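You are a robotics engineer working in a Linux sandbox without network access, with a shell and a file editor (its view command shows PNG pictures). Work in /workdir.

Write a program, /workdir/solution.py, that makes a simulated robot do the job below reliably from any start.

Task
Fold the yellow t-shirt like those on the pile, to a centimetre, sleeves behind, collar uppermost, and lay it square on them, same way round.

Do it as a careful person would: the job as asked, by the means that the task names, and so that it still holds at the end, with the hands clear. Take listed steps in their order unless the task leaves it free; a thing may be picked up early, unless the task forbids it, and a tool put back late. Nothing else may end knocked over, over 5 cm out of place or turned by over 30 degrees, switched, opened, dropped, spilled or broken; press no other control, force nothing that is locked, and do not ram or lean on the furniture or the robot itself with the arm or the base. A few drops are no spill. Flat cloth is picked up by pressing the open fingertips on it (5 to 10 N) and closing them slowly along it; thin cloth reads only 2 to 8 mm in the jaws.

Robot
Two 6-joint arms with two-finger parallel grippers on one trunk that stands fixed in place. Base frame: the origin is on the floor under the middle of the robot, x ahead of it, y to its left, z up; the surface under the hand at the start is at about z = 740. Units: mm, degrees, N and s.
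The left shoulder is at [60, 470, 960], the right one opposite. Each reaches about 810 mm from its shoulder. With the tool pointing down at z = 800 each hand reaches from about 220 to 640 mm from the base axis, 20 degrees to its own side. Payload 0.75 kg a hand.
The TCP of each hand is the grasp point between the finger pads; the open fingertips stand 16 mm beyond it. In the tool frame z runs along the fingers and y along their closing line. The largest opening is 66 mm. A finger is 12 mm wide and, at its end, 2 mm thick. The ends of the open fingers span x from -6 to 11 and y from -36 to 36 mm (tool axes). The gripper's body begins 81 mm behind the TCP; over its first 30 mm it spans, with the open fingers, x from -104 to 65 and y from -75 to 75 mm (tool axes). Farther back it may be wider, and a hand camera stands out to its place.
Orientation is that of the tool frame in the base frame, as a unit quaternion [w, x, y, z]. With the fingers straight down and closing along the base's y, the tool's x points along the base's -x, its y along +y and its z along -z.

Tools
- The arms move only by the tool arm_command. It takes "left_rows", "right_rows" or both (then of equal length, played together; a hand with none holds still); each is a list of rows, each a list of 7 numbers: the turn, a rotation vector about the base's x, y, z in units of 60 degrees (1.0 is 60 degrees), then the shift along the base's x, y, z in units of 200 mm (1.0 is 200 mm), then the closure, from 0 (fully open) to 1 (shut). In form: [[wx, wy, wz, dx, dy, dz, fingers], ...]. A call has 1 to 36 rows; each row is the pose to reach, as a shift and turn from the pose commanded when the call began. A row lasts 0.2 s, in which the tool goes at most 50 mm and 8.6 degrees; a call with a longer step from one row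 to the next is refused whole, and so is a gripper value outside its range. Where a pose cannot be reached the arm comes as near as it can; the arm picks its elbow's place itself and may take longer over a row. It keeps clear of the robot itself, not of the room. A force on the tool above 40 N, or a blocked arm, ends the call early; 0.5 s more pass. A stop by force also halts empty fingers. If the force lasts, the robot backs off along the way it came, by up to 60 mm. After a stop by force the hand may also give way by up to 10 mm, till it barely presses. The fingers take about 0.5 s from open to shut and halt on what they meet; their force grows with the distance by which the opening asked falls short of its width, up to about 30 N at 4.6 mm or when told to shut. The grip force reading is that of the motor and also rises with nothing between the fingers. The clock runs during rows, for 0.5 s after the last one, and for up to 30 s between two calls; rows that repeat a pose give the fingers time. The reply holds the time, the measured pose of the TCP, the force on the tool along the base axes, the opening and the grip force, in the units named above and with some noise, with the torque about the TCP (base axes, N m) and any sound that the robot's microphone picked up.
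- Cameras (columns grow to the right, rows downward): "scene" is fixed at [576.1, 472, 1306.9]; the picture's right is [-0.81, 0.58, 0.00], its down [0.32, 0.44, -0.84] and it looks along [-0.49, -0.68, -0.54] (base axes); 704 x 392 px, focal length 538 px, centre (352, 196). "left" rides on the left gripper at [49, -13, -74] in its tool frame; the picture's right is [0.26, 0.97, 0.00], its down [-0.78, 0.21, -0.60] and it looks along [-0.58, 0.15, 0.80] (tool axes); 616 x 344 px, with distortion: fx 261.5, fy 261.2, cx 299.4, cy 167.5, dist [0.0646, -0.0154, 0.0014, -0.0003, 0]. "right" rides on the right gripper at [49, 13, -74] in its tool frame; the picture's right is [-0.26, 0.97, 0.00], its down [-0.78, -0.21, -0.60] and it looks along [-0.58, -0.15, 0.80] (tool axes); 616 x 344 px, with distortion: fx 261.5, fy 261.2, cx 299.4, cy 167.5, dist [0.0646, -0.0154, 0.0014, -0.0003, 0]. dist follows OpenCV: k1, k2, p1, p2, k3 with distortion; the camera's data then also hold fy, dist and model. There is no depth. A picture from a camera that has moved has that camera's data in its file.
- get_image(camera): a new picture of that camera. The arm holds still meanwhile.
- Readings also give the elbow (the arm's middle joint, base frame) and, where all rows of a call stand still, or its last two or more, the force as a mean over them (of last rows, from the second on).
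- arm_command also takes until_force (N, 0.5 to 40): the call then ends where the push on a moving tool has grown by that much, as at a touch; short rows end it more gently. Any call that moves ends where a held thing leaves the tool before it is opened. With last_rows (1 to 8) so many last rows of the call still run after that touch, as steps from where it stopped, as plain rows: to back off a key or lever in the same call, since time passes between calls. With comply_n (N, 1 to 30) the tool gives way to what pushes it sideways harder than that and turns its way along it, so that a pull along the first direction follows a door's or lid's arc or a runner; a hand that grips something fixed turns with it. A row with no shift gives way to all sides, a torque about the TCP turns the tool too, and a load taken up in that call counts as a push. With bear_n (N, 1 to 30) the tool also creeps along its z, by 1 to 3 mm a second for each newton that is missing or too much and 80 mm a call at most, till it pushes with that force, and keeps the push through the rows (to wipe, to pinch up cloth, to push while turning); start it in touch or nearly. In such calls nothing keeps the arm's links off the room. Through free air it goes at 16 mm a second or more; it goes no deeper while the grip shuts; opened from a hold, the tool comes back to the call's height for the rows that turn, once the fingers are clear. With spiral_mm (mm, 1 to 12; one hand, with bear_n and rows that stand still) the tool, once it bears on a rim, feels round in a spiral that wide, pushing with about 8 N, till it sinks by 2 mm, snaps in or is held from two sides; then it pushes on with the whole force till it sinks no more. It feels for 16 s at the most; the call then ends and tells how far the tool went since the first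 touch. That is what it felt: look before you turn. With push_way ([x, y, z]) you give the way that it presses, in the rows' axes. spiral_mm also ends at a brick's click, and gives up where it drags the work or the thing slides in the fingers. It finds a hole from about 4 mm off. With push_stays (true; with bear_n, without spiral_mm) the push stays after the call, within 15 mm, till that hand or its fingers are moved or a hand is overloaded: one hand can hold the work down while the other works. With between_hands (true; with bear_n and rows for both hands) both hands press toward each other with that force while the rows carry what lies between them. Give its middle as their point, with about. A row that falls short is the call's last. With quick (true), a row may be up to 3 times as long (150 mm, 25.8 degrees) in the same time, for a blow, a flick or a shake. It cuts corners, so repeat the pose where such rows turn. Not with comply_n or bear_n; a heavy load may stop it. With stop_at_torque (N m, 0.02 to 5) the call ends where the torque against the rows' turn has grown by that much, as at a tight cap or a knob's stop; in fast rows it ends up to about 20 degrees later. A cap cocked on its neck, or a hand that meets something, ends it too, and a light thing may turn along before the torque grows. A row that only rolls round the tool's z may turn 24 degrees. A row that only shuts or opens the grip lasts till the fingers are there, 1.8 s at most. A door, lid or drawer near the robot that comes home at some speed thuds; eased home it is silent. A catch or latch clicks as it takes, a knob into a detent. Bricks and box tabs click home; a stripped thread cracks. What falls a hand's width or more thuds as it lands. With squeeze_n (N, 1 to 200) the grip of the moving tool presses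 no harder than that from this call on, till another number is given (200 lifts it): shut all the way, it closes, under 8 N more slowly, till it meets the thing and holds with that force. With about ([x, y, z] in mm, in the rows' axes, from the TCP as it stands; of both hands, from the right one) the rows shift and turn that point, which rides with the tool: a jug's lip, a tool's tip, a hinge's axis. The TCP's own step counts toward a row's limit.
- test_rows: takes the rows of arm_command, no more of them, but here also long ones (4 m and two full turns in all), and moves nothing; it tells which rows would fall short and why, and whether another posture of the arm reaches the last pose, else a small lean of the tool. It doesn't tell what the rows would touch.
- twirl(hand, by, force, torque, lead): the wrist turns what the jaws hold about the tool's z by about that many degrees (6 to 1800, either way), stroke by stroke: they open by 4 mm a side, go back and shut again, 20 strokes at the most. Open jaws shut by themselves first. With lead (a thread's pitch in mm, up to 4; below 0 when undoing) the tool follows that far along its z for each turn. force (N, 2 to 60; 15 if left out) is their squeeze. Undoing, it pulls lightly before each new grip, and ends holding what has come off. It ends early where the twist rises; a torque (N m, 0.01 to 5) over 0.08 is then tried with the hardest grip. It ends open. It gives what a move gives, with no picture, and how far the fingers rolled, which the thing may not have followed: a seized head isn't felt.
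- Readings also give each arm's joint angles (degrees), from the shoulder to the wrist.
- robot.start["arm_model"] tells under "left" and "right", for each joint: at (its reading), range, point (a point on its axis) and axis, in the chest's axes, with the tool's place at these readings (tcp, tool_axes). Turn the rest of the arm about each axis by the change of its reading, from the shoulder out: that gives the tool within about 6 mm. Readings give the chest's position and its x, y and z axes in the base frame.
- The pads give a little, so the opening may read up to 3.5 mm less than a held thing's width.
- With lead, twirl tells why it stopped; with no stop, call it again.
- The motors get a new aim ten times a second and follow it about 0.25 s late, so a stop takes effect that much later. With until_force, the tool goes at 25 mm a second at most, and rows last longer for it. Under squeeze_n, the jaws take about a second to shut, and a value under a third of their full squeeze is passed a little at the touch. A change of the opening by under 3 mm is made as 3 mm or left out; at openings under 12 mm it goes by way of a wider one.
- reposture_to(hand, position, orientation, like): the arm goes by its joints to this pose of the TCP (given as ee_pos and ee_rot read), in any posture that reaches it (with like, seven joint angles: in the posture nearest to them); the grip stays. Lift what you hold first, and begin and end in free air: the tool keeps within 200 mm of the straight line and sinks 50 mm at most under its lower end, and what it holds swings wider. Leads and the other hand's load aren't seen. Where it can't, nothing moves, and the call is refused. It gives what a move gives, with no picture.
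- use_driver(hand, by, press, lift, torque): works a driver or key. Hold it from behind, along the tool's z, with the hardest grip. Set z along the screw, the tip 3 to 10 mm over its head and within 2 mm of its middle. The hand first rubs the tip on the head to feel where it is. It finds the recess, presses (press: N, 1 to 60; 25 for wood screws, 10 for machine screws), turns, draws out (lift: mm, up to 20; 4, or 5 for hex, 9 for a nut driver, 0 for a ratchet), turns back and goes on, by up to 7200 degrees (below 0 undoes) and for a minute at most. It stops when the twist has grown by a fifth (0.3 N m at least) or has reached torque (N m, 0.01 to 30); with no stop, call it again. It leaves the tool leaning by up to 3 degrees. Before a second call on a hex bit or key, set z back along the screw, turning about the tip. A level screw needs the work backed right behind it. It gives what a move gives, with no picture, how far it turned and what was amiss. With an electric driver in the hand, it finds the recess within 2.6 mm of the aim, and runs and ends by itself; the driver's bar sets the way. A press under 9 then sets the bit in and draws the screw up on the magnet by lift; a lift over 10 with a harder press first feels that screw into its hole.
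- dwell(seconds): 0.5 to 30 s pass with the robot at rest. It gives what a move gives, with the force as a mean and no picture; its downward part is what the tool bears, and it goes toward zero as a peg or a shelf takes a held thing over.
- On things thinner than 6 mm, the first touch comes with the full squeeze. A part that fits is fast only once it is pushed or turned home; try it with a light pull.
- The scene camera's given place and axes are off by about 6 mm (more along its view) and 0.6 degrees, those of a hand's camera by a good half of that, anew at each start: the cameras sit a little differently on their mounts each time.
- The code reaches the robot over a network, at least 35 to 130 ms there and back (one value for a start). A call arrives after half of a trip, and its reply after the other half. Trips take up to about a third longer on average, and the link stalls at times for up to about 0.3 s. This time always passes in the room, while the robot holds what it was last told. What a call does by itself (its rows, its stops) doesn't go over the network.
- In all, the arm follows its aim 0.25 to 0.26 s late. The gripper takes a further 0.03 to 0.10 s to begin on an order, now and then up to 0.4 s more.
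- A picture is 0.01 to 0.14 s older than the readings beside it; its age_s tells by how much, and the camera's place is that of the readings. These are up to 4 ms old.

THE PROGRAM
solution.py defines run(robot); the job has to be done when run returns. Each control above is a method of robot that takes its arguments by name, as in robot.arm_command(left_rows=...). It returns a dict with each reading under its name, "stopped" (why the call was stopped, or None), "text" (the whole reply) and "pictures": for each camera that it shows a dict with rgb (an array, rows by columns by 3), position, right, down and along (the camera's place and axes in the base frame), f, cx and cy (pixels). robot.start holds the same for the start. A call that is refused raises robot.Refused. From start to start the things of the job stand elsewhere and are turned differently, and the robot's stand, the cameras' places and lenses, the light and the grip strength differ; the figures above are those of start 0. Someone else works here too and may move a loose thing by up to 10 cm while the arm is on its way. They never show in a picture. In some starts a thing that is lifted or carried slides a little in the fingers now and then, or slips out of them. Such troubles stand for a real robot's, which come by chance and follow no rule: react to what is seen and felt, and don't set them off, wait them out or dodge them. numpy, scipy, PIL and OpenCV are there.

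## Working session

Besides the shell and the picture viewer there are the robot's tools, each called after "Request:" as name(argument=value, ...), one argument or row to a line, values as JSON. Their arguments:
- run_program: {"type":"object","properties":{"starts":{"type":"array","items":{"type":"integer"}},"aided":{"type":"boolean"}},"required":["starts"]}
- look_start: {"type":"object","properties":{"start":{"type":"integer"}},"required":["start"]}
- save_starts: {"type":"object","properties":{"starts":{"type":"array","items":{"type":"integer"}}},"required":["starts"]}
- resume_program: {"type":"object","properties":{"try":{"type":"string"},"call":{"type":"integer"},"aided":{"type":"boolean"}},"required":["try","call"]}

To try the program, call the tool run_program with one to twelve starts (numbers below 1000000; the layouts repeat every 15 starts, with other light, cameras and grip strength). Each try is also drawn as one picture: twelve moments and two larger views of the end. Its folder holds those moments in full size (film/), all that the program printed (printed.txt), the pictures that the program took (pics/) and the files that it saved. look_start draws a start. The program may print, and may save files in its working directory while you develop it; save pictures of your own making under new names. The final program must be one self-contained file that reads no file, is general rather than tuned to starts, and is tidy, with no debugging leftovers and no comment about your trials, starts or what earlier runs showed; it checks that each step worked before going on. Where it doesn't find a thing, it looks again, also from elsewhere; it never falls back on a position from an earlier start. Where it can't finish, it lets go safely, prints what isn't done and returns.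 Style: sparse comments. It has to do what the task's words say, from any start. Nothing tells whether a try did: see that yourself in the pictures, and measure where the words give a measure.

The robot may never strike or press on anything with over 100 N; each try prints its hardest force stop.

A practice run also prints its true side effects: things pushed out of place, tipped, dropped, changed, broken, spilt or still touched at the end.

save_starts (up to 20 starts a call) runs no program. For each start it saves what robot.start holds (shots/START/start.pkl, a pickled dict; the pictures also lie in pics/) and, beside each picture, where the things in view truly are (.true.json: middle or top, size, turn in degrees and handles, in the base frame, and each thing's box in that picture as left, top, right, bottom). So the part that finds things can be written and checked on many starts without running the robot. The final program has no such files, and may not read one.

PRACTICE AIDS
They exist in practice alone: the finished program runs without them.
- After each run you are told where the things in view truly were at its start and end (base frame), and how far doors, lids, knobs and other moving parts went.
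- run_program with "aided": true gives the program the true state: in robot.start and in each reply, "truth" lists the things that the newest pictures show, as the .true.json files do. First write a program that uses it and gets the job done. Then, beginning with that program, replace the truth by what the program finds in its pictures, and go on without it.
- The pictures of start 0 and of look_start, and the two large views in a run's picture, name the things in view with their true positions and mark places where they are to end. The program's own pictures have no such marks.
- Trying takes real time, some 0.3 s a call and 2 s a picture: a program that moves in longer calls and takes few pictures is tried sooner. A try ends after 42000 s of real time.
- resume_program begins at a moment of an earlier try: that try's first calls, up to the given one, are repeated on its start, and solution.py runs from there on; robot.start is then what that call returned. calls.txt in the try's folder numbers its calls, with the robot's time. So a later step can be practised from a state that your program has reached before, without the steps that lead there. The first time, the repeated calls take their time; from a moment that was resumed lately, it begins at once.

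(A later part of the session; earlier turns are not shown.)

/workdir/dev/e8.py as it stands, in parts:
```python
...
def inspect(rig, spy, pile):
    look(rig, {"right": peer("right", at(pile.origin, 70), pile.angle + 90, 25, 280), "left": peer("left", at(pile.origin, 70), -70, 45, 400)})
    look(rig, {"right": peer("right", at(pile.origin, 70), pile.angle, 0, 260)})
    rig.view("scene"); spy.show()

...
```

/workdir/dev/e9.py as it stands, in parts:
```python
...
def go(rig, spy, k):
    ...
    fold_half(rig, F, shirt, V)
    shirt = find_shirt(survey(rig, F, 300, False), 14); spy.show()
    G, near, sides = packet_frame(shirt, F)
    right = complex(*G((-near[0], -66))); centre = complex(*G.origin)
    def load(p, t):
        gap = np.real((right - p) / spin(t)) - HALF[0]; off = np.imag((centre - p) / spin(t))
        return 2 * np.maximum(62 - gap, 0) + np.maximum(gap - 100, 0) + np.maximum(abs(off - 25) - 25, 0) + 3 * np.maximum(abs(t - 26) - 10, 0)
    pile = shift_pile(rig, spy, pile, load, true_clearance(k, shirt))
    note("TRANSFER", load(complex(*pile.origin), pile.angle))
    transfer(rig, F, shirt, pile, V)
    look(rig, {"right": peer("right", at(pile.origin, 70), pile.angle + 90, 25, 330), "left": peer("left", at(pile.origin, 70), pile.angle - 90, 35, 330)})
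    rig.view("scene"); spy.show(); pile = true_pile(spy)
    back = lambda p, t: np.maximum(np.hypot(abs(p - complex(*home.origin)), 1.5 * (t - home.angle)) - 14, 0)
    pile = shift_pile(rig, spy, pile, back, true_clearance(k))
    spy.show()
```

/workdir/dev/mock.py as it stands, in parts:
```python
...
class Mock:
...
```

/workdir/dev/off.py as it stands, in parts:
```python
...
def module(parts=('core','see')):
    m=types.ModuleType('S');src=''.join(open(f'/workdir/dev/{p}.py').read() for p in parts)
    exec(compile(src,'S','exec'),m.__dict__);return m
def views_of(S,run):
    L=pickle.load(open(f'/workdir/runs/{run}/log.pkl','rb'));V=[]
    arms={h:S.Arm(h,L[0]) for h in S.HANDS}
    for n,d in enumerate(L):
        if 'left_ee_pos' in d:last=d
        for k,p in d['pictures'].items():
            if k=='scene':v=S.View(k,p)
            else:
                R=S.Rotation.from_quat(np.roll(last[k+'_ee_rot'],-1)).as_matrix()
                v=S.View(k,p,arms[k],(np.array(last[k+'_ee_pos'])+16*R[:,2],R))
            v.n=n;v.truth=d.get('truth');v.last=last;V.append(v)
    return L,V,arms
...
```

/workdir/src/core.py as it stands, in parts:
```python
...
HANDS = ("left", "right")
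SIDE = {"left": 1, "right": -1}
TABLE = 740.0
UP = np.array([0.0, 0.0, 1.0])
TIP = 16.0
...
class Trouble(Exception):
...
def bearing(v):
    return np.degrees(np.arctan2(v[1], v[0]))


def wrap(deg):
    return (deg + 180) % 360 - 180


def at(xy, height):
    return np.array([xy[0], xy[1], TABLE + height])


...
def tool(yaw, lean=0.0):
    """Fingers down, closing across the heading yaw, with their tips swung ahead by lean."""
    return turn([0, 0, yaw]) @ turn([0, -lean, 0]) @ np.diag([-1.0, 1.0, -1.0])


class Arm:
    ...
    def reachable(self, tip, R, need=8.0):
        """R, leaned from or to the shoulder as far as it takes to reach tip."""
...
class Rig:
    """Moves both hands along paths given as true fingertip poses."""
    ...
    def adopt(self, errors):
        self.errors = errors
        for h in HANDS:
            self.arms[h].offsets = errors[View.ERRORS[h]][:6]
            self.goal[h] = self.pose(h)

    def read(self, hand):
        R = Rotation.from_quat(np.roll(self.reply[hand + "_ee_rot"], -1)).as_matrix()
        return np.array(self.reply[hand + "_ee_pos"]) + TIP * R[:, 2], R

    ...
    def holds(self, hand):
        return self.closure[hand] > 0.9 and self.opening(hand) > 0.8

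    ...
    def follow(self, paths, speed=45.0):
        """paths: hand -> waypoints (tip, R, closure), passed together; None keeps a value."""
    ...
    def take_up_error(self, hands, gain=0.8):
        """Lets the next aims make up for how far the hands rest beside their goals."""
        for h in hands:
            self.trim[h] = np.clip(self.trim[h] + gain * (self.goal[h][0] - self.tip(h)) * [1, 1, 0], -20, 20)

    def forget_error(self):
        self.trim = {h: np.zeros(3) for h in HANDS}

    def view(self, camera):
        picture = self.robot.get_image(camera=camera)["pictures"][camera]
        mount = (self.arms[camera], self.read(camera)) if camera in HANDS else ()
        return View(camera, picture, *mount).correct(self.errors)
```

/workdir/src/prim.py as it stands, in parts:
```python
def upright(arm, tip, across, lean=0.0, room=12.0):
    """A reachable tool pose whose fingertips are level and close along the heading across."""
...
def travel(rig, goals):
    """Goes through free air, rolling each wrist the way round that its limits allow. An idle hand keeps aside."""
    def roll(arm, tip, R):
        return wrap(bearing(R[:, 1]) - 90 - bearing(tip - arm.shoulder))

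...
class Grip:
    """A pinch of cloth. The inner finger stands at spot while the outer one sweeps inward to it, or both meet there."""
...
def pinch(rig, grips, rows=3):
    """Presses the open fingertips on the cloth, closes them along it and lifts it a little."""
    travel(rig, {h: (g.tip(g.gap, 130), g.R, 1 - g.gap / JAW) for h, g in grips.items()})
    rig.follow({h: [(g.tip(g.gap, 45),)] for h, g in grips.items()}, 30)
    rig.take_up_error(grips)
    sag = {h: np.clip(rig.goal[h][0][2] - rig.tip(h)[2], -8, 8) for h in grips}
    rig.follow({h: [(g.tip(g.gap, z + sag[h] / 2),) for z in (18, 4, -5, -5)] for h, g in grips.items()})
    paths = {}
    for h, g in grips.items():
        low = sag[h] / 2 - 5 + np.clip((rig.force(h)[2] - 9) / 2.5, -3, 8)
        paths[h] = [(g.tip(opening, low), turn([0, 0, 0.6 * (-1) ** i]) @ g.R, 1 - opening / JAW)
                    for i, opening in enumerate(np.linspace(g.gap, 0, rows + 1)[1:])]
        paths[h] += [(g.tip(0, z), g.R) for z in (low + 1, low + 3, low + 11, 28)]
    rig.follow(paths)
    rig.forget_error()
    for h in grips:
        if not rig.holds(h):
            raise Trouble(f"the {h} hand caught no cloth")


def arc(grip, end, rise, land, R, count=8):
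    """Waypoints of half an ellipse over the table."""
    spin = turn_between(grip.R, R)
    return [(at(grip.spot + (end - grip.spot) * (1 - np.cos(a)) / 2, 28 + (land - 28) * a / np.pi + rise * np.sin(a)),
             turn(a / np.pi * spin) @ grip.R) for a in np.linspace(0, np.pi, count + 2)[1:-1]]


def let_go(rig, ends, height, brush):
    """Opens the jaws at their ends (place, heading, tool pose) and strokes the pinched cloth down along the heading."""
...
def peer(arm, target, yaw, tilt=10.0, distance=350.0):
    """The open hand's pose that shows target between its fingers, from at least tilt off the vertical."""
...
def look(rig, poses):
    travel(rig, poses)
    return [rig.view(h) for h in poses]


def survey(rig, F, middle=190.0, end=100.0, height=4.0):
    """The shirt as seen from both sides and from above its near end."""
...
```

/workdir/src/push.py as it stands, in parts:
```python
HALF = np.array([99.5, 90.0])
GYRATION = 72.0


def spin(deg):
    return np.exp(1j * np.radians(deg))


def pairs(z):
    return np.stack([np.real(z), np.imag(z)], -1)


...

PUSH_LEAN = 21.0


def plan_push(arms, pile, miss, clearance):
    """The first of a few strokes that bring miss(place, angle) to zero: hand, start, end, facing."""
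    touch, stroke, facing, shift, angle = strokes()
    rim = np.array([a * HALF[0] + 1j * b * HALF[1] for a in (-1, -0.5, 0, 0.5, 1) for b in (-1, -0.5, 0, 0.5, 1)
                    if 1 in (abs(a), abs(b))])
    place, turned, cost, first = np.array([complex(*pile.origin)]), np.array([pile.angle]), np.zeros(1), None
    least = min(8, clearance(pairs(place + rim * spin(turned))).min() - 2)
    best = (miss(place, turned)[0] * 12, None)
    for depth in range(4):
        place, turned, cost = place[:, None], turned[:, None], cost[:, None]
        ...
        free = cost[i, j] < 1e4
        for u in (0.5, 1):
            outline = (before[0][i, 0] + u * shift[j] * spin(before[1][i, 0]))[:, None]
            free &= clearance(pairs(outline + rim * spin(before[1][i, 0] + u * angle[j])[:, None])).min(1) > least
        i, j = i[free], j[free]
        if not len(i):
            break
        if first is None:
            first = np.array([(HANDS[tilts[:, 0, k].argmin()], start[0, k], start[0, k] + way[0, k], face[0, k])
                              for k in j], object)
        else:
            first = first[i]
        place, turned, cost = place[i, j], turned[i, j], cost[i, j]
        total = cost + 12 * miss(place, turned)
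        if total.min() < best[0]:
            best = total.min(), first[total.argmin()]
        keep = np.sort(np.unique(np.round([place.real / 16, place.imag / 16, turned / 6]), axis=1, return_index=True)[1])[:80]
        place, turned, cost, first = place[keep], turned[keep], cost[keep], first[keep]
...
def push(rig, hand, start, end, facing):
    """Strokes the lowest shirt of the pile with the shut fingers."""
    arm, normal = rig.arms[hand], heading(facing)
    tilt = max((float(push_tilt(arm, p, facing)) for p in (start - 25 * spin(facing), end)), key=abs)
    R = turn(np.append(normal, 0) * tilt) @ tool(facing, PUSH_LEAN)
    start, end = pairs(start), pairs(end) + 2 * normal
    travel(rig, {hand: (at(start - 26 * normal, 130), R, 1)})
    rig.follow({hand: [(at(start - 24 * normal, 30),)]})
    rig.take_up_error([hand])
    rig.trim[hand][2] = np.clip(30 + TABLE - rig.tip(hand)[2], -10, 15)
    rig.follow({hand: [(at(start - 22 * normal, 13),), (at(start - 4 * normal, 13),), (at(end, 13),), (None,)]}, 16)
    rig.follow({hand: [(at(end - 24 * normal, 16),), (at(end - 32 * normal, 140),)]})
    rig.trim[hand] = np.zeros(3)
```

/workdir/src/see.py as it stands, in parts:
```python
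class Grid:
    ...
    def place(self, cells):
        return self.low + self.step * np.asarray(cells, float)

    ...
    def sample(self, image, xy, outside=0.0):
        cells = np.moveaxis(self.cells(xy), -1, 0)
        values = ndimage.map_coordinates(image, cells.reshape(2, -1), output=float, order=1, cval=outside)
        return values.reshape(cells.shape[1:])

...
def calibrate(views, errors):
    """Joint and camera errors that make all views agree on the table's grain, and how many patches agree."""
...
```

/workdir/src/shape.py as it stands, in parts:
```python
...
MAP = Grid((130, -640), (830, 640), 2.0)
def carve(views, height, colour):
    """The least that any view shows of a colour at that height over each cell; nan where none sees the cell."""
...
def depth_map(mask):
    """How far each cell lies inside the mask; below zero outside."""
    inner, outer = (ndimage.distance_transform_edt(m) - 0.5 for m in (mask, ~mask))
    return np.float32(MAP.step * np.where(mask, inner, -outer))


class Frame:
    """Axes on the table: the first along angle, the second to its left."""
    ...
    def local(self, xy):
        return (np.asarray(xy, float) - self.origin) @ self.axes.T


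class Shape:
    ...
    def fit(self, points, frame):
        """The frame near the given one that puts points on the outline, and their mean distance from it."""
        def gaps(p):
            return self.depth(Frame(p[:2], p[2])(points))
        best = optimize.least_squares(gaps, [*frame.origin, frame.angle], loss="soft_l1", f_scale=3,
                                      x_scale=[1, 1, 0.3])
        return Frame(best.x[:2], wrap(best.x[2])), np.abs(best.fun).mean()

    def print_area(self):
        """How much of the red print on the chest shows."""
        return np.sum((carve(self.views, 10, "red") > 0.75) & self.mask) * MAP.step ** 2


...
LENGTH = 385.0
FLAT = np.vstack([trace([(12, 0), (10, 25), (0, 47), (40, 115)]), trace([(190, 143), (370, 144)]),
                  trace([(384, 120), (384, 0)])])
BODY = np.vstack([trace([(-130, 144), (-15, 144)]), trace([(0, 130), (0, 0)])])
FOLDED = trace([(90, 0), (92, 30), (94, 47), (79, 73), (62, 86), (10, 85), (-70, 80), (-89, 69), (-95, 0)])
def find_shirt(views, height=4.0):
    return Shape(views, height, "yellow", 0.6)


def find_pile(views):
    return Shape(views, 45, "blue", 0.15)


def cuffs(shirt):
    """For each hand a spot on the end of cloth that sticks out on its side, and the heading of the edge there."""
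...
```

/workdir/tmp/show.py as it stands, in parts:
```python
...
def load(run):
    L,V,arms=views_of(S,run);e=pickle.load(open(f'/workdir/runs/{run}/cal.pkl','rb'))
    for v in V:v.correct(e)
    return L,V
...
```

```bash
cd /workdir; python - <<'E'
s=open('src/push.py').read()
s=s.replace('''GYRATION = 72.0
''','''GYRATION = 72.0
PUSH_LEAN = 21.0
''').replace('''PUSH_LEAN = 21.0


def plan_push''','''def plan_push''')
s=s.replace('''    rig.trim[hand] = np.zeros(3)
''','''    rig.forget_error()
''')
s=s.replace('''            first = np.array([(HANDS[tilts[:, 0, k].argmin()], start[0, k], start[0, k] + way[0, k], face[0, k])
                              for k in j], object)''','''            first = np.array([(HANDS[tilts[:, 0, k].argmin()], start[0, k], start[0, k] + way[0, k], face[0, k],
                               place[0, k], turned[0, k]) for k in j], object)''')
s=s.replace('hand, start, end, facing."""','''hand, start, end, facing,
    and the pile's place and angle after it."""''')
open('src/push.py','w').write(s)
E
cat > src/job.py <<'E'


COLLAR_X = 262.0
PILE_TOP = 61.0


class Job:
    def __init__(self, robot):
        self.rig = Rig(robot)
        self.arms = self.rig.arms
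        self.home = self.pile = self.shirt = None
        self.stacked = False
        self.deeper = 0.0

    def retry(self, step, tries=3):
        """Does a step; if it goes wrong, lets go, looks again and repeats it with a deeper pinch."""
        for count in range(tries):
            self.deeper = 4.0 * count
            try:
                return step()
            except Trouble as why:
                print(f"{step.__name__}: {why}")
                self.release()
                if count == tries - 1:
                    raise Trouble(f"{step.__name__} failed") from why
                self.look_at_shirt()

    def release(self):
        """Sets down what the hands hold and lifts them clear."""
        rig, paths = self.rig, {}
        for h in HANDS:
            xy, height = rig.tip(h)[:2], rig.tip(h)[2] - TABLE
            floor = 25 + PILE_TOP * (self.pile is not None and np.abs(self.pile.local(xy)).max() < 150)
            low = min(height, floor) if rig.holds(h) else height
            paths[h] = [(at(xy, low),), (None, None, 0.5), (None,), (at(xy, max(low, 160)),)]
        try:
            rig.follow(paths)
        except Trouble:
            rig.follow({h: [(rig.tip(h) + 60 * UP, None, 0.5)] for h in HANDS})

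    # Looking

    def overview(self):
        """Views of the whole table, from new places until they show both the shirt and the pile."""
        views = []
        for x, y, lean in ((275, 330, -20), (400, 200, -20), (400, 480, -10)):
            views += look(self.rig, {h: (at((x, SIDE[h] * y), 340), tool(0, lean), 0) for h in HANDS})
            views.append(self.rig.view("scene"))
            try:
                return views, find_shirt(views, 10).middle, find_pile(views).middle
            except Trouble as why:
                print(why)
        raise Trouble("the shirt or the pile can't be found")

    def get_bearings(self):
        rig, left, right = self.rig, self.arms["left"], self.arms["right"]
        views, heap, pile = self.overview()
        heap, pile = at(heap, 20), at(pile, 60)
        for swing in (0, 30):
            views += look(rig, {"left": (at((480, 330), 280), tool(swing - 100, -15), 0),
                                "right": peer(right, pile, 90 - swing, 25, 300)})
            views += look(rig, {"left": peer(left, heap, -10 - swing, 5, 250),
                                "right": peer(right, pile, swing, 0, 260)})
            views += look(rig, {h: peer(self.arms[h], heap, SIDE[h] * (swing - 90), 35, 280) for h in HANDS})
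            errors, agreed = calibrate(views, rig.errors)
            note("cal", agreed)  #D
            if agreed > 60:
                break
        else:
            raise Trouble("the cameras can't be set against the table")
        rig.adopt(errors)
        self.shirt, top = find_shirt(views[-4:], 10), find_pile(views)
        angle = -cv2.minAreaRect(np.float32(top.rim[:, ::-1]))[2]
        self.home = self.pile = min((top.fit(FOLDED, Frame(top.middle, angle + a)) for a in range(0, 360, 90)),
                                    key=lambda fit: fit[1])[0]
        note("home", self.home.origin, self.home.angle)  #D
        blocked = ~(carve(views, 0, "tinted") < 0.3) & (self.shirt.field < -30) & (top.field < -36)
        self.free = -depth_map(ndimage.binary_opening(blocked, iterations=7))
        lane = np.stack(np.meshgrid(np.arange(380, 680, 20), np.arange(-170, 171, 20)), -1)
        y = max(sorted(range(-60, 61, 5), key=abs), key=lambda y: min(MAP.sample(self.free, lane + [0, y]).min(), 35))
        self.frame = self.place = Frame((COLLAR_X, y), 0)
        note("place", y)  #D

    def look_at_shirt(self, middle=190.0, end=100.0, height=4.0):
        try:
            self.shirt = survey(self.rig, self.frame, middle, end, height)
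            if self.shirt.in_view > 0.85:
                SPY.show()  #D
                return
            centre = self.shirt.middle
        except Trouble:
            centre = self.overview()[1]
        note("look again", centre)  #D
        self.shirt = survey(self.rig, Frame(centre, 0), 0, -60, height)

    def look_at_pile(self, guess):
        """Finds the pile near guess by its top shirt."""
        arm, views = self.arms["right"], []
        for swing, distance in ((0, 320), (60, 380), (-50, 400)):
            yaw = bearing(guess.origin - arm.shoulder[:2]) + swing
            views += look(self.rig, {"right": peer(arm, at(guess.origin, 60), yaw, 12, distance)})
            try:
                top = find_shirt(views, 68) if self.stacked else find_pile(views)
            except Trouble:
                continue
            guess, gap = top.fit(FOLDED, Frame(top.middle, guess.angle))
            note("pile seen", guess.origin.round(), round(guess.angle), round(gap, 1), round(top.in_view, 2)); SPY.pile()  #D
            if top.in_view > 0.75 and gap < (12 if self.stacked else 4):
                self.pile = guess
                return top
        raise Trouble("the pile can't be made out")

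    def body(self):
        """The frame at the middle of the hem, if the shirt's body lies open and face down."""
        shirt, E = self.shirt, Frame(self.shirt.middle, self.frame.angle)
        E, gap = shirt.fit(BODY, Frame(E((np.median(shirt.edge(E, [-60, 0, 60], (1, 0))), 0)), E.angle))
        note("hem", E.origin.round(), round(E.angle, 1), round(gap, 1), shirt.print_area())  #D
        if gap > 8 or shirt.edge(E, 0, (-1, 0)) < 190 or shirt.print_area() > 1000:
            raise Trouble("the shirt's body doesn't lie open and face down")
        return E

    # The pile

    def shift_pile(self, miss):
        """Slides the pile until miss(place, angle) is small."""
        free = self.free if self.stacked else np.minimum(self.free, -self.shirt.field)
        for _ in range(7):
            if miss(complex(*self.pile.origin), self.pile.angle) < 8:
                break
            plan = plan_push(self.arms, self.pile, miss, lambda xy: MAP.sample(free, xy))
            note("push", plan)  #D
            if plan is None:
                break
            try:
                push(self.rig, *plan[:4])
            except Trouble as why:
                print(f"push: {why}")
                self.release()
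            self.look_at_pile(Frame(pairs(plan[4]), plan[5]))
        return miss(complex(*self.pile.origin), self.pile.angle)

    def intrusion(self, place, angle):
        """How far the pile reaches into the room that the spread shirt needs."""
        reach = HALF[1] * abs(np.cos(np.radians(angle))) + HALF[0] * abs(np.sin(np.radians(angle)))
        return np.maximum(np.imag(place) + reach + 250 - self.place.origin[1], 0)

    def clear_room(self):
        def miss(place, angle):
            return self.intrusion(place, angle) + 0.4 * np.maximum(np.real(place) - max(self.home.origin[0], 440) - 15, 0)
        self.shift_pile(miss)

    def fetch_pile(self):
        """Slides the pile to where both hands can draw the folded shirt onto it."""
        G, length, _ = self.packet()
        corner, centre = complex(*G((-length / 2, -66))), complex(*G.origin)
        shoulder = complex(*self.arms["left"].shoulder[:2])

        def miss(place, angle):
            gap = np.real((corner - place) / spin(angle)) - HALF[0]
            aside = np.imag((centre - place) / spin(angle))
            ends = [place + spin(angle) * p for p in (-100 + 66j, -100 - 66j, 75 + 66j)]
            faults = (2 * (58 - gap), gap - 110, abs(aside) - 85, 3 * (abs(angle - G.angle - 12) - 22),
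                      3 * (230 - np.minimum(np.real(ends[0]), np.real(ends[1]))),
                      2 * (np.maximum(abs(ends[0] - shoulder), abs(ends[2] - shoulder)) - 700))
            return sum(np.maximum(fault, 0) for fault in faults)
        left = self.shift_pile(miss)
        note("TRANSFER", left)  #D
        if left > 60:
            raise Trouble("the pile can't be brought into reach of both hands")

    def return_pile(self):
        def miss(place, angle):
            return np.maximum(np.hypot(abs(place - complex(*self.home.origin)), 1.3 * (angle - self.home.angle)) - 16, 0)
        if self.home and self.shift_pile(miss) > 24:
            raise Trouble("the pile isn't back in its place")

    # Laying the shirt flat

    def spread(self):
        """Lifts the shirt by both cuffs and lays it out toward the robot."""
        rig, centre = self.rig, at(self.shirt.middle, 20)
        views = look(rig, {h: peer(self.arms[h], centre, -90 * SIDE[h], 28, 340) for h in HANDS})
        self.shirt = find_shirt(views + look(rig, {"left": peer(self.arms["left"], centre, -10, 5, 330)}), 10)
        grips = {h: Grip(self.arms[h], spot, along - V["cturn"][h == "right"], V["cgap"][h == "right"], 10, 0, centred=True)
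                 for h, (spot, along) in cuffs(self.shirt).items()}
        note("cuffs", [(g.spot.round(), round(g.angle)) for g in grips.values()])  #D
        pinch(rig, grips, 4)
        y = self.place.origin[1] + self.intrusion(complex(*self.pile.origin), self.pile.angle)
        middle = np.mean([g.spot for g in grips.values()], axis=0)
        half = max(120, np.linalg.norm(grips["left"].spot - middle))
        shake = [(520, 185, 350 + dz) for dz in (-45, 0, -45, 0, -45, 0)] * (V["shake"] or self.deeper > 0)
        way = [(520, 180, 350), *shake, (610, 188, 322), (610, 188, 322), (580, 188, 268), (350, 190, 60), (295, 190, 20)]
        rig.follow({h: [(at(middle + [0, s * half], 150), tool(-90 * s, 25)),
                        *((at((x, y + s * w), z),) for x, w, z in way), (None, None, 0.6),
                        (at((295, y + s * 205), 24), None, 0.4), (at((295, y + s * 215), 110),)]
                    for h, s in SIDE.items()})
        self.frame = self.place
        self.look_at_shirt()
        self.body()

    def draw(self, beyond=0.0):
        """Draws the shirt by the corners of its hem to its place for folding."""
        E, grips, ends = self.body(), {}, {}
        for h, s in SIDE.items():
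            w = self.shirt.edge(E, -24, (0, s)) - 20 - self.deeper
            grips[h] = Grip(self.arms[h], E((-24, s * w)), E.angle - 100 * s, 38 + self.deeper, 10)
        half = np.linalg.norm(grips["left"].spot - grips["right"].spot) / 2
        for h, s in SIDE.items():
            end = self.place((LENGTH + beyond - 24, s * (half + V["dwide"])))
            ends[h] = end, 80 * s, upright(self.arms[h], at(end, 10), -100 * s, 10)
        pinch(self.rig, grips)
        self.rig.follow({h: [(at(end, 20), R)] for h, (end, _, R) in ends.items()}, 25)
        let_go(self.rig, ends, 12, 0.3)
        self.look_at_shirt(230, 150)
        self.body()

    def draw_out(self):
        self.draw(V["pull"] + 10)

    def turn_sleeves(self):
        """Turns the sleeves, which have come down flopped onto the back, over toward the robot."""
        E, grips, ends = self.body(), {}, {}
        crease = -self.shirt.edge(E, [-60, 0, 60], (-1, 0)).mean()
        if crease < -340:
            return
        for h, s in SIDE.items():
            w = 160 + self.deeper
            u = self.shirt.edge(E, s * w, (1, 0))
            if u > crease + 110:
                w += 10
                u = self.shirt.edge(E, s * w, (1, 0))
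            u -= 21 + self.deeper / 2
            grips[h] = Grip(self.arms[h], E((u, s * w)), E.angle + 180 + 15 * s, 36, 10)
            ends[h] = E((2 * crease - u - 25 - V["pull"], s * (w + 6))), E.angle + 180, grips[h].R
        pinch(self.rig, grips)
        self.rig.follow({h: arc(g, ends[h][0], 45, 22, g.R) for h, g in grips.items()}, 35)
        let_go(self.rig, ends, 12, 0.3)
        self.look_at_shirt()

    def comb(self):
        """One hand holds the hem down while the other strokes the shoulders over toward the robot."""
        rig, E = self.rig, self.body()
        hold, start, back = E((-35, 0)), E((-200, 0)), -E.axes[0]
        end = E((max(-400, 255 - E.origin[0]), 0))
        R = self.arms["left"].reachable(at(hold, 0), tool(E.angle - 70, 28), 14)
        travel(rig, {"left": (at(hold, 110), R, 1), "right": (at(start - [0, 180], 200), tool(E.angle, -5), 0)})
        rig.follow({"left": [(at(hold, z),) for z in (40, 10, -3, -3)]})
        rig.follow({"right": [(at(start - 20 * back, 100),), (at(start - 20 * back, 30),), (at(start + 20 * back, 30),)]}, 30)
        rig.take_up_error(["right"])
        rig.trim["right"][2] = np.clip(TABLE + 30 - rig.tip("right")[2], -10, 10)
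        rig.follow({"right": [(at(start - 10 * back, 30),), (at(start, 5),), (at(end, 5),), (at(end + 8 * back, 50),),
                              (at(end, 130),)]}, 22)
        rig.forget_error()
        rig.follow({"left": [(at(hold, 40),), (at(hold + [0, 40], 150),)], "right": [(None,), (at(end - [0, 100], 200),)]})
        self.look_at_shirt()
        self.check_flat()

    def check_flat(self):
        E = self.body()
        F, gap = self.shirt.fit(FLAT, Frame(E((-LENGTH, 0)), E.angle))
        note("flat", F.origin.round(), round(F.angle, 1), round(gap, 1))  #D
        if gap > 8:
            raise Trouble("the shirt doesn't lie flat")
        self.frame = F

    def lay_flat(self):
        self.retry(self.spread)
        self.clear_room()
        self.retry(self.draw_out)
        self.retry(self.turn_sleeves)
        self.retry(self.comb, 2)
        if np.abs(self.place.local(self.frame.origin)).max() > 24 or abs(self.frame.angle) > 5 or V["redraw"]:
            self.retry(self.draw)
            self.check_flat()

    # Folding

    def half_widths(self, rows):
        return {h: self.shirt.edge(self.frame, rows, (0, s)) for h, s in SIDE.items()}

    def fold_in(self, spots, height):
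        """Pinches the sides at spots (u, w, slant) and lays one after the other over to (u, w)."""
        rig, F = self.rig, self.frame
        grips = {h: Grip(self.arms[h], F((u, SIDE[h] * w)), F.angle - SIDE[h] * (90 + slant), 38 + self.deeper)
                 for h, (u, w, slant, _, _) in spots.items()}
        pinch(rig, grips)
        for h, (_, w, slant, u_end, w_end) in spots.items():
            end = F((u_end, SIDE[h] * w_end))
            R = upright(self.arms[h], at(end, 20), F.angle - SIDE[h] * (90 - slant))
            rig.follow({h: arc(grips[h], end, max(0.38 * (w - w_end) - 20, V["minrise"]), height + 4, R)}, 35)
            let_go(rig, {h: (end, F.angle - 90 * SIDE[h], R)}, height, V["brush"])
            rig.follow({h: [(at(end, 150),), (at(F((u_end, SIDE[h] * 280)), 230),)]})
            height += 4
        self.look_at_shirt(height=6)
        note("widths", *self.half_widths([45, 100, 160, 220, 290, 345]).values())  #D

    def fold_sleeves(self):
        spots = {}
        for h, edge in self.half_widths(118).items():
            w = edge - 22 - self.deeper
            if edge > 125:
                spots[h] = 118, w, 20, 118 + V["du"], 2 * V["fold"] - w
        note("sleeves", spots)  #D
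        if spots:
            self.fold_in(spots, 18)
        if max(self.half_widths(118).values()) > 125:
            raise Trouble("a sleeve still sticks out")

    def fold_hem(self):
        for h in HANDS:
            edge = self.half_widths(345)[h]
            if edge > V["narrow"]:
                u = min(self.shirt.edge(self.frame, SIDE[h] * 70, (1, 0)), LENGTH) - V["hemu"]
                w = edge - 19 - self.deeper
                self.fold_in({h: (u, w, 0, u + 7, min(2 * V["hemw"] - w, w - V["roll"]))}, 14)
        if max(edges.max() for edges in self.half_widths(np.arange(50, 350, 20)).values()) > 118:
            raise Trouble("the sides aren't folded in")

    def fold_half(self):
        """Lays the shoulders over onto the hem."""
        F, shirt, grips, ends = self.frame, self.shirt, {}, {}
        for h, s in SIDE.items():
            deep = 22 + self.deeper
            u = 24 - shirt.edge(F, s * (shirt.edge(F, 60, (0, s)) - deep), (-1, 0))
            w = shirt.edge(F, u, (0, s)) - deep
            grips[h] = Grip(self.arms[h], F((u, s * w)), F.angle - 45 * s, deep + 22, 10, 3)
            end = F((V["T"] - u, s * (w + V["hwide"])))
            ends[h] = end, F.angle + 45 * s, upright(self.arms[h], at(end, 25), F.angle + 45 * s)
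            note("half", u, w)  #D
        pinch(self.rig, grips)
        self.rig.follow({h: arc(g, ends[h][0], V["hrise"], 32, ends[h][2]) for h, g in grips.items()}, 35)
        let_go(self.rig, ends, 22, V["hbrush"])
        self.look_at_shirt(300, 270, 14)
        _, length, width = self.packet()
        if abs(length - 2 * HALF[0]) > 40 or abs(width - 2 * HALF[1]) > 40:
            raise Trouble(f"the folded shirt measures {length:.0f} by {width:.0f} mm")

    def packet(self, angle=None):
        """The folded shirt's middle and heading, its length and its width."""
        shirt = self.shirt
        G = Frame(shirt.middle, self.frame.angle if angle is None else angle)
        left, right = (shirt.edge(G, [-60, -30, 0, 25, 50], (0, s)) for s in (1, -1))
        near, far = shirt.edge(G, [-45, 0, 45], (-1, 0)), shirt.edge(G, [-45, 0, 45], (1, 0))
        length, width = near.mean() + far.max(), left.mean() + right.mean()
        note("packet", G.origin.round(), "L %.0f W %.0f" % (length, width), near, far, left, right)  #D
        return Frame(G(((far.max() - near.mean()) / 2, (left.mean() - right.mean()) / 2)), G.angle), length, width

    def stack(self):
        """Draws the folded shirt by the corners of its fold onto the pile."""
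        rig, (G, length, _) = self.rig, self.packet()
        pile, deep, grips, ends, paths = self.pile, V["deep"] + self.deeper, {}, {}, {}
        for h, s in SIDE.items():
            u, w = deep - self.shirt.edge(G, s * V["w"], (-1, 0)), s * V["w"]
            grips[h] = Grip(self.arms[h], G((u, w)), G.angle, deep + 18, 12, 3)
            u, R = u + V["bias"], tool(pile.angle - 90 * s, 14)
            ends[h] = pile((u, w)), pile.angle + 180, R
            paths[h] = [(at(grips[h].spot, 60),), (at(grips[h].spot - 10 * G.axes[0], V["high"]),),
                        (at(pile((85, w)), V["high"]), R), (at(pile((u + 45, w)), PILE_TOP + 47),),
                        (at(pile((u + 6, w)), PILE_TOP + 24),)]
        pinch(rig, grips)
        rig.follow(paths, 28)
        let_go(rig, ends, PILE_TOP + 16, V["tbrush"])
        self.stacked = True
        self.check_stack()

    def check_stack(self):
        pile = self.pile
        views = look(self.rig, {h: peer(self.arms[h], at(pile.origin, 70), pile.angle - 90 * SIDE[h], 28, 330) for h in HANDS})
        views += look(self.rig, {"right": peer(self.arms["right"], at(pile.origin, 70), pile.angle, 8, 330)})
        self.shirt = find_shirt(views, PILE_TOP + 12)
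        G, length, width = self.packet(pile.angle)
        note("STACK", pile.local(G.origin).round(), round(length), round(width), pile.origin.round(), round(pile.angle, 1)); SPY.show(); SPY.pile()  #D
        print(f"stacked {length:.0f} by {width:.0f} mm, {np.linalg.norm(G.origin - pile.origin):.0f} mm off the pile's middle")

    def do(self):
        self.get_bearings()
        self.clear_room()
        self.retry(self.lay_flat, 2)
        self.retry(self.fold_sleeves)
        self.retry(self.fold_hem)
        self.retry(self.fold_half, 2)
        self.fetch_pile()
        self.look_at_shirt(300, 270, 14)
        self.retry(self.stack)


def run(robot):
    robot = spy_on(robot)  #D
    job = Job(robot)
    SPY.rig = job.rig  #D
    for step in (job.do, job.release, job.return_pile, lambda: travel(job.rig, {})):
        try:
            step()
        except (Trouble, robot.Refused) as why:
            print(f"Not done: {why}")
        except Exception: import traceback; print(traceback.format_exc()[-600:])  #D
    SPY.save()  #D
E
cat > src/dbg.py <<'E'


import time, pickle, os

def note(*a):
    with open("notes.txt", "a") as f: print(*a, file=f)

class Spy:
    """Development wrapper: logs every call."""
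    def __init__(s, robot):
        s.r = robot; s.start = robot.start; s.Refused = robot.Refused
        s.log = [dict(robot.start, tag="start")]; s.n = 0; s.rig = None; s.t0 = time.time()
    def __getattr__(s, name):
        def call(**kw):
            t = time.time(); rep = getattr(s.r, name)(**kw); s.n += 1
            d = dict(rep, tag=name, args=kw, n=s.n)
            d["pictures"] = {k: dict(p, rgb=cv2.imencode(".jpg", p["rgb"], [1, 96])[1]) for k, p in rep["pictures"].items()}
            s.log.append(d)
            if name == "arm_command":
                hs = [h for h in HANDS if h + "_rows" in kw]; line = ""
                for h in hs:
                    R = Rotation.from_quat(np.roll(rep[h + "_ee_rot"], -1)).as_matrix()
                    tip = np.array(rep[h + "_ee_pos"]) + TIP * R[:, 2]
                    line += " | %s %s F%s o%.1f" % (h[0], np.round(tip).astype(int), np.round(rep[h + "_contact_force"]).astype(int), rep[h + "_opening"])
                note("[%d] t=%.1f r=%.0f rows=%d%s" % (s.n, rep["t"], time.time() - t, len(kw[hs[0] + "_rows"]), line))
                if rep["stopped"]: note("   STOPPED " + rep["stopped"])
                for l in rep["text"].split("\n"):
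                    if l and not (l.startswith(("left_", "right_", "chest", "t:")) or "joints allow" in l or "stops so far" in l or l == rep["stopped"]): note("   !! " + l)
            return rep
        return call
    def show(s):
        for d in s.log[::-1][:4]:
            for t in d.get("truth") or []:
                if "yellow" in t["name"]:
                    return note("   truth " + str({k: (np.array(v).astype(int).tolist() if k != "lies_open" else v) for k, v in t.items() if k in ("own_corners", "neck", "top_z", "lies_open", "corners")}))
    def pile(s):
        T = sorted([t for t in s.log[-1].get("truth") or [] if "folded" in t["name"]], key=lambda t: -t["centre"][2])
        if T: note("   pile", [(*map(int, t["centre"][:2]), int(wrap(t["yaw"] + 90))) for t in T])
    def save(s):
        pickle.dump(s.log, open("log.pkl", "wb")); pickle.dump(s.rig.errors, open("cal.pkl", "wb"))

def which():
    return int(re.search(r"start(\d+)", os.getcwd()).group(1))

def spy_on(robot):
    global SPY
    SPY = Spy(robot)
    V.update(VARIANTS.get(which(), {})); note(VARIANTS.get(which(), {}))
    return SPY
E
cat > src/var.py <<'E'

V = dict(cgap=(42, 46), cturn=(0, 0), shake=0, dwide=4, pull=10, redraw=0, minrise=33, brush=0.6, du=0, fold=84, narrow=112, hemu=35, hemw=80, roll=30,
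         T=414, hwide=0, hrise=90, hbrush=0.8, deep=24, w=66, bias=8, high=120, tbrush=0.3)
VARIANTS = {
    75: {},
    76: dict(du=-10, narrow=94),
    77: dict(du=6, fold=82, hbrush=0.4),
    78: dict(du=-18, fold=86, narrow=94, redraw=1),
    79: dict(shake=1, du=-8, fold=81, high=105),
    81: dict(hemu=60, hemw=76, w=74),
    82: dict(cgap=(40, 62), cturn=(0, 25), du=-18, fold=82, hwide=-6),
    84: dict(redraw=1, du=0, hemu=25, tbrush=0.8),
    85: dict(du=-10, narrow=94, roll=18, deep=19),
    87: dict(pull=0, du=0, fold=80, hemw=76, hrise=120),
    88: dict(pull=20, du=-5, brush=1.0, hbrush=1.2, high=140),
    99: dict(shake=1, du=6, brush=0.2, hrise=70),
}
E
cat > mk.sh <<'E'
cd /workdir/src
if [ "$1" = final ]; then cat core.py see.py shape.py prim.py push.py job.py | grep -v '#D$' > ../solution.py
else cat core.py see.py shape.py prim.py push.py job.py dbg.py var.py > ../solution.py; fi
E
sh mk.sh; python -c "import solution"; wc -l solution.py
```

```text
1159 solution.py
```

```bash
cd /workdir; cat > tmp/dry.py <<'E'
import sys,os,pickle,inspect,numpy as np;sys.path[:0]=['/workdir','/workdir/dev']
P=pickle.load(open('/workdir/tmp/piles.pkl','rb'))
import solution as S
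from mock import Mock
os.chdir('/workdir/tmp')
CENTRES={0:(336,7),1:(391,152),2:(317,79),3:(419,7),4:(433,-40),5:(381,-4),6:(433,173),7:(352,-69),8:(403,-7),9:(350,28),10:(425,-96),11:(390,34),12:(314,-13),13:(367,-86),14:(343,-44)}
BASKETS={0:(565,305),1:(625,430),2:(560,440),3:(550,290),4:(610,250),5:(555,320),6:(645,440),7:(570,270),8:(550,320),9:(575,385),10:(575,190),11:(610,250),12:(550,310),13:(585,270),14:(600,255)}
EDGE={1:225,5:215,6:262,10:240};END={1:-510,2:-490,6:-520,9:-540}
S.calibrate=lambda v,e:(e,100)
sym=lambda h:np.vstack([np.array(h,float),np.array(h,float)[::-1]*[1,-1]])
heap=np.array([(8,112),(-68,80),(-62,55),(-125,-30),(-20,-100),(0,-118),(40,-98),(78,-80),(52,60)],float)
flat=sym([(12,0),(0,47),(40,115),(95,222),(165,187),(162,144),(385,144),(385,0)]);strip=sym([(12,0),(0,47),(25,88),(385,88),(385,0)])
flare=sym([(12,0),(0,47),(25,88),(220,90),(370,144),(385,0)]);flop=sym([(135,0),(130,210),(160,220),(200,144),(385,144),(385,0)]);unflop=sym([(95,0),(80,210),(165,187),(162,144),(385,144),(385,0)])
folded=sym([(90,0),(94,47),(79,73),(62,86),(-70,80),(-89,69),(-95,0)])
W={}
def carve(views,h,c):
    if c=='yellow':return np.float32(S.MAP.draw(W['pile'](folded) if W['shirt'] is None else W['shirt']))
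    if c=='blue':return np.float32(S.MAP.draw(W['pile'](folded)))
    x,y=np.moveaxis(S.MAP.xy,-1,0);b=BASKETS[W['lay']]
    if c=='tinted':return np.float32((x>b[0])&(y>b[1])|(x<EDGE.get(W['lay'],195))|(y<END.get(W['lay'],-600)))
    return np.zeros(S.MAP.shape,np.float32)
S.carve=carve
pinch0,push0,travel0=S.pinch,S.push,S.travel
def pinch(rig,grips,*a):
    pinch0(rig,grips,*a);st=inspect.stack();names=[f.function for f in st];job=st[1].frame.f_locals['self'];F=job.place
    if 'spread' in names:W['shirt']=F(flop-[80,0])
    elif 'draw_out' in names:W['shirt']=F(flop+[20,0])
    elif 'turn_sleeves' in names:W['shirt']=F(unflop)
    elif 'fold_sleeves' in names:W['shirt']=F(flare)
    elif 'fold_hem' in names:W['shirt']=F(np.vstack([strip[:5],flare[6:]]) if 'left' in grips else strip)
    elif 'fold_half' in names:W['shirt']=F(folded+[310,0])
    elif 'stack' in names:W['shirt']=None
def travel(rig,g):
    st=inspect.stack()
    if st[1].function=='comb':W['shirt']=st[1].frame.f_locals['self'].place(flat)
    travel0(rig,g)
def push(rig,h,a,b,f):
    push0(rig,h,a,b,f);p=complex(*W['pile'].origin);t=W['pile'].angle;r=(a-p)/S.spin(t)
    for _ in range(20):
        l=r*S.spin(t);w=(b-a)/20;tw=(l.conjugate()*w).imag/(80**2+abs(l)**2);p+=w-1j*tw*l;t+=np.degrees(tw)
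    W['pile']=S.Frame((p.real,p.imag),t);print(' %s:%s(%d,%d,%d)'%(inspect.stack()[2].function[:5],h[0],p.real,p.imag,t),end='')
S.pinch,S.push,S.travel=pinch,push,travel
for k in map(int,sys.argv[1:]):
    print('==',k,P[k%15]);open('notes.txt','w');lay=W['lay']=k%15;S.which=lambda:k
    W['pile']=S.Frame(P[lay][:2],P[lay][2]);W['shirt']=S.Frame(CENTRES[lay],20)(heap+[15,0])
    m=Mock(lay,S);S.run(m);print(' t=%d'%m.st['t'])
E
time python tmp/dry.py 75 76 81 85 2>&1 | cut -c1-400 | uniq | head -70
```

```text
== 75 (333, -369, -3)
 fetch:r(364,-285,9) fetch:r(358,-198,24)stacked 187 by 167 mm, 0 mm off the pile's middle
 retur:r(365,-259,11) retur:r(336,-379,5) t=245
== 76 (544, -160, 12)
 clear:r(558,-251,19) clear:r(544,-374,12) fetch:r(507,-319,20) fetch:r(440,-253,25) fetch:r(367,-193,29)stacked 186 by 167 mm, 0 mm off the pile's middle
 retur:r(402,-226,27) retur:r(512,-167,27) retur:r(539,-155,23) t=291
== 81 (506, -248, 28)
 clear:r(513,-371,21) fetch:r(438,-272,14) fetch:r(416,-214,26) fetch:r(401,-188,31)stacked 187 by 167 mm, 1 mm off the pile's middle
 retur:r(505,-255,38) t=258
== 85 (504, -377, 2)
   ROOM left 3 [606.  -2. 745.] -6
   ROOM left 4 [606.  -2. 745.] -6
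 fetch:r(461,-302,34) fetch:r(434,-286,35) fetch:r(376,-213,27)stacked 187 by 167 mm, 1 mm off the pile's middle
 retur:r(441,-275,15) retur:r(503,-381,8) t=258
real	0m28.744s
user	0m28.121s
sys	0m0.794s
```

```bash
cd /workdir; sed -i 's/hold, start, back = E((-35, 0)), E((-200, 0)), -E.axes\[0\]/hold, start, back = E((-35, max(0, 8 - E.origin[1]))), E((-200, 0)), -E.axes[0]/' src/job.py
python - <<'E'
s=open('/workdir/dev/off.py').read()
s=s.replace("f'/workdir/dev/{p}.py'","f'/workdir/src/{p}.py'")
s=s.replace("            if k=='scene':v=","            if p['rgb'].ndim<3:p=dict(p,rgb=cv2.imdecode(p['rgb'],1))\n            if k=='scene':v=")
open('/workdir/dev/off.py','w').write(s)
E
sh mk.sh; python tmp/dry.py 77 78 79 82 84 85 87 88 99 2>&1 | cut -c1-300 | uniq | head -50
```

```text
== 77 (425, -164, 2)
 clear:r(441,-231,3) clear:r(449,-356,3) fetch:r(416,-295,7) fetch:r(357,-195,24)stacked 188 by 167 mm, 0 mm off the pile's middle
 retur:r(392,-243,9) retur:r(417,-153,4) t=274
== 78 (420, -316, -16)
 clear:r(416,-363,-14) fetch:r(409,-282,3) fetch:r(355,-180,21)stacked 186 by 168 mm, 1 mm off the pile's middle
 retur:r(384,-242,15) retur:r(418,-312,-5) t=279
== 79 (380, -417, 6)
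 fetch:r(369,-322,6) fetch:r(366,-210,27)stacked 189 by 168 mm, 0 mm off the pile's middle
 retur:r(375,-300,15) retur:r(380,-424,11) t=265
== 82 (444, -279, 27)
 clear:r(457,-293,26) clear:r(459,-387,21) fetch:r(405,-309,24) fetch:r(354,-196,24)stacked 188 by 168 mm, 0 mm off the pile's middle
 retur:r(430,-294,28) t=276
== 84 (341, -170, -16)
 clear:r(307,-171,-4) clear:r(311,-255,13) clear:r(341,-376,13) fetch:r(360,-284,8) fetch:r(355,-197,23)stacked 187 by 168 mm, 1 mm off the pile's middle
 retur:r(345,-163,1) t=289
== 85 (504, -377, 2)
 fetch:r(461,-302,34) fetch:r(434,-286,35) fetch:r(376,-213,27)stacked 187 by 167 mm, 1 mm off the pile's middle
 retur:r(441,-275,15) retur:r(503,-381,8) t=275
== 87 (366, -243, 3)
 clear:r(318,-357,-3) fetch:r(341,-291,0) fetch:r(351,-180,21)stacked 186 by 168 mm, 1 mm off the pile's middle
 retur:r(365,-246,13) t=268
== 88 (457, -324, -31)
 clear:r(429,-380,-19) fetch:r(427,-277,7) fetch:r(398,-232,23) fetch:r(365,-200,28)stacked 187 by 167 mm, 1 mm off the pile's middle
 retur:r(405,-299,4) retur:r(462,-315,-21) t=289
== 99 (341, -170, -16)
 clear:r(307,-171,-4) clear:r(311,-255,13) clear:r(341,-376,13) fetch:r(360,-284,8) fetch:r(355,-197,23)stacked 187 by 168 mm, 1 mm off the pile's middle
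 retur:r(345,-163,1) t=290
```

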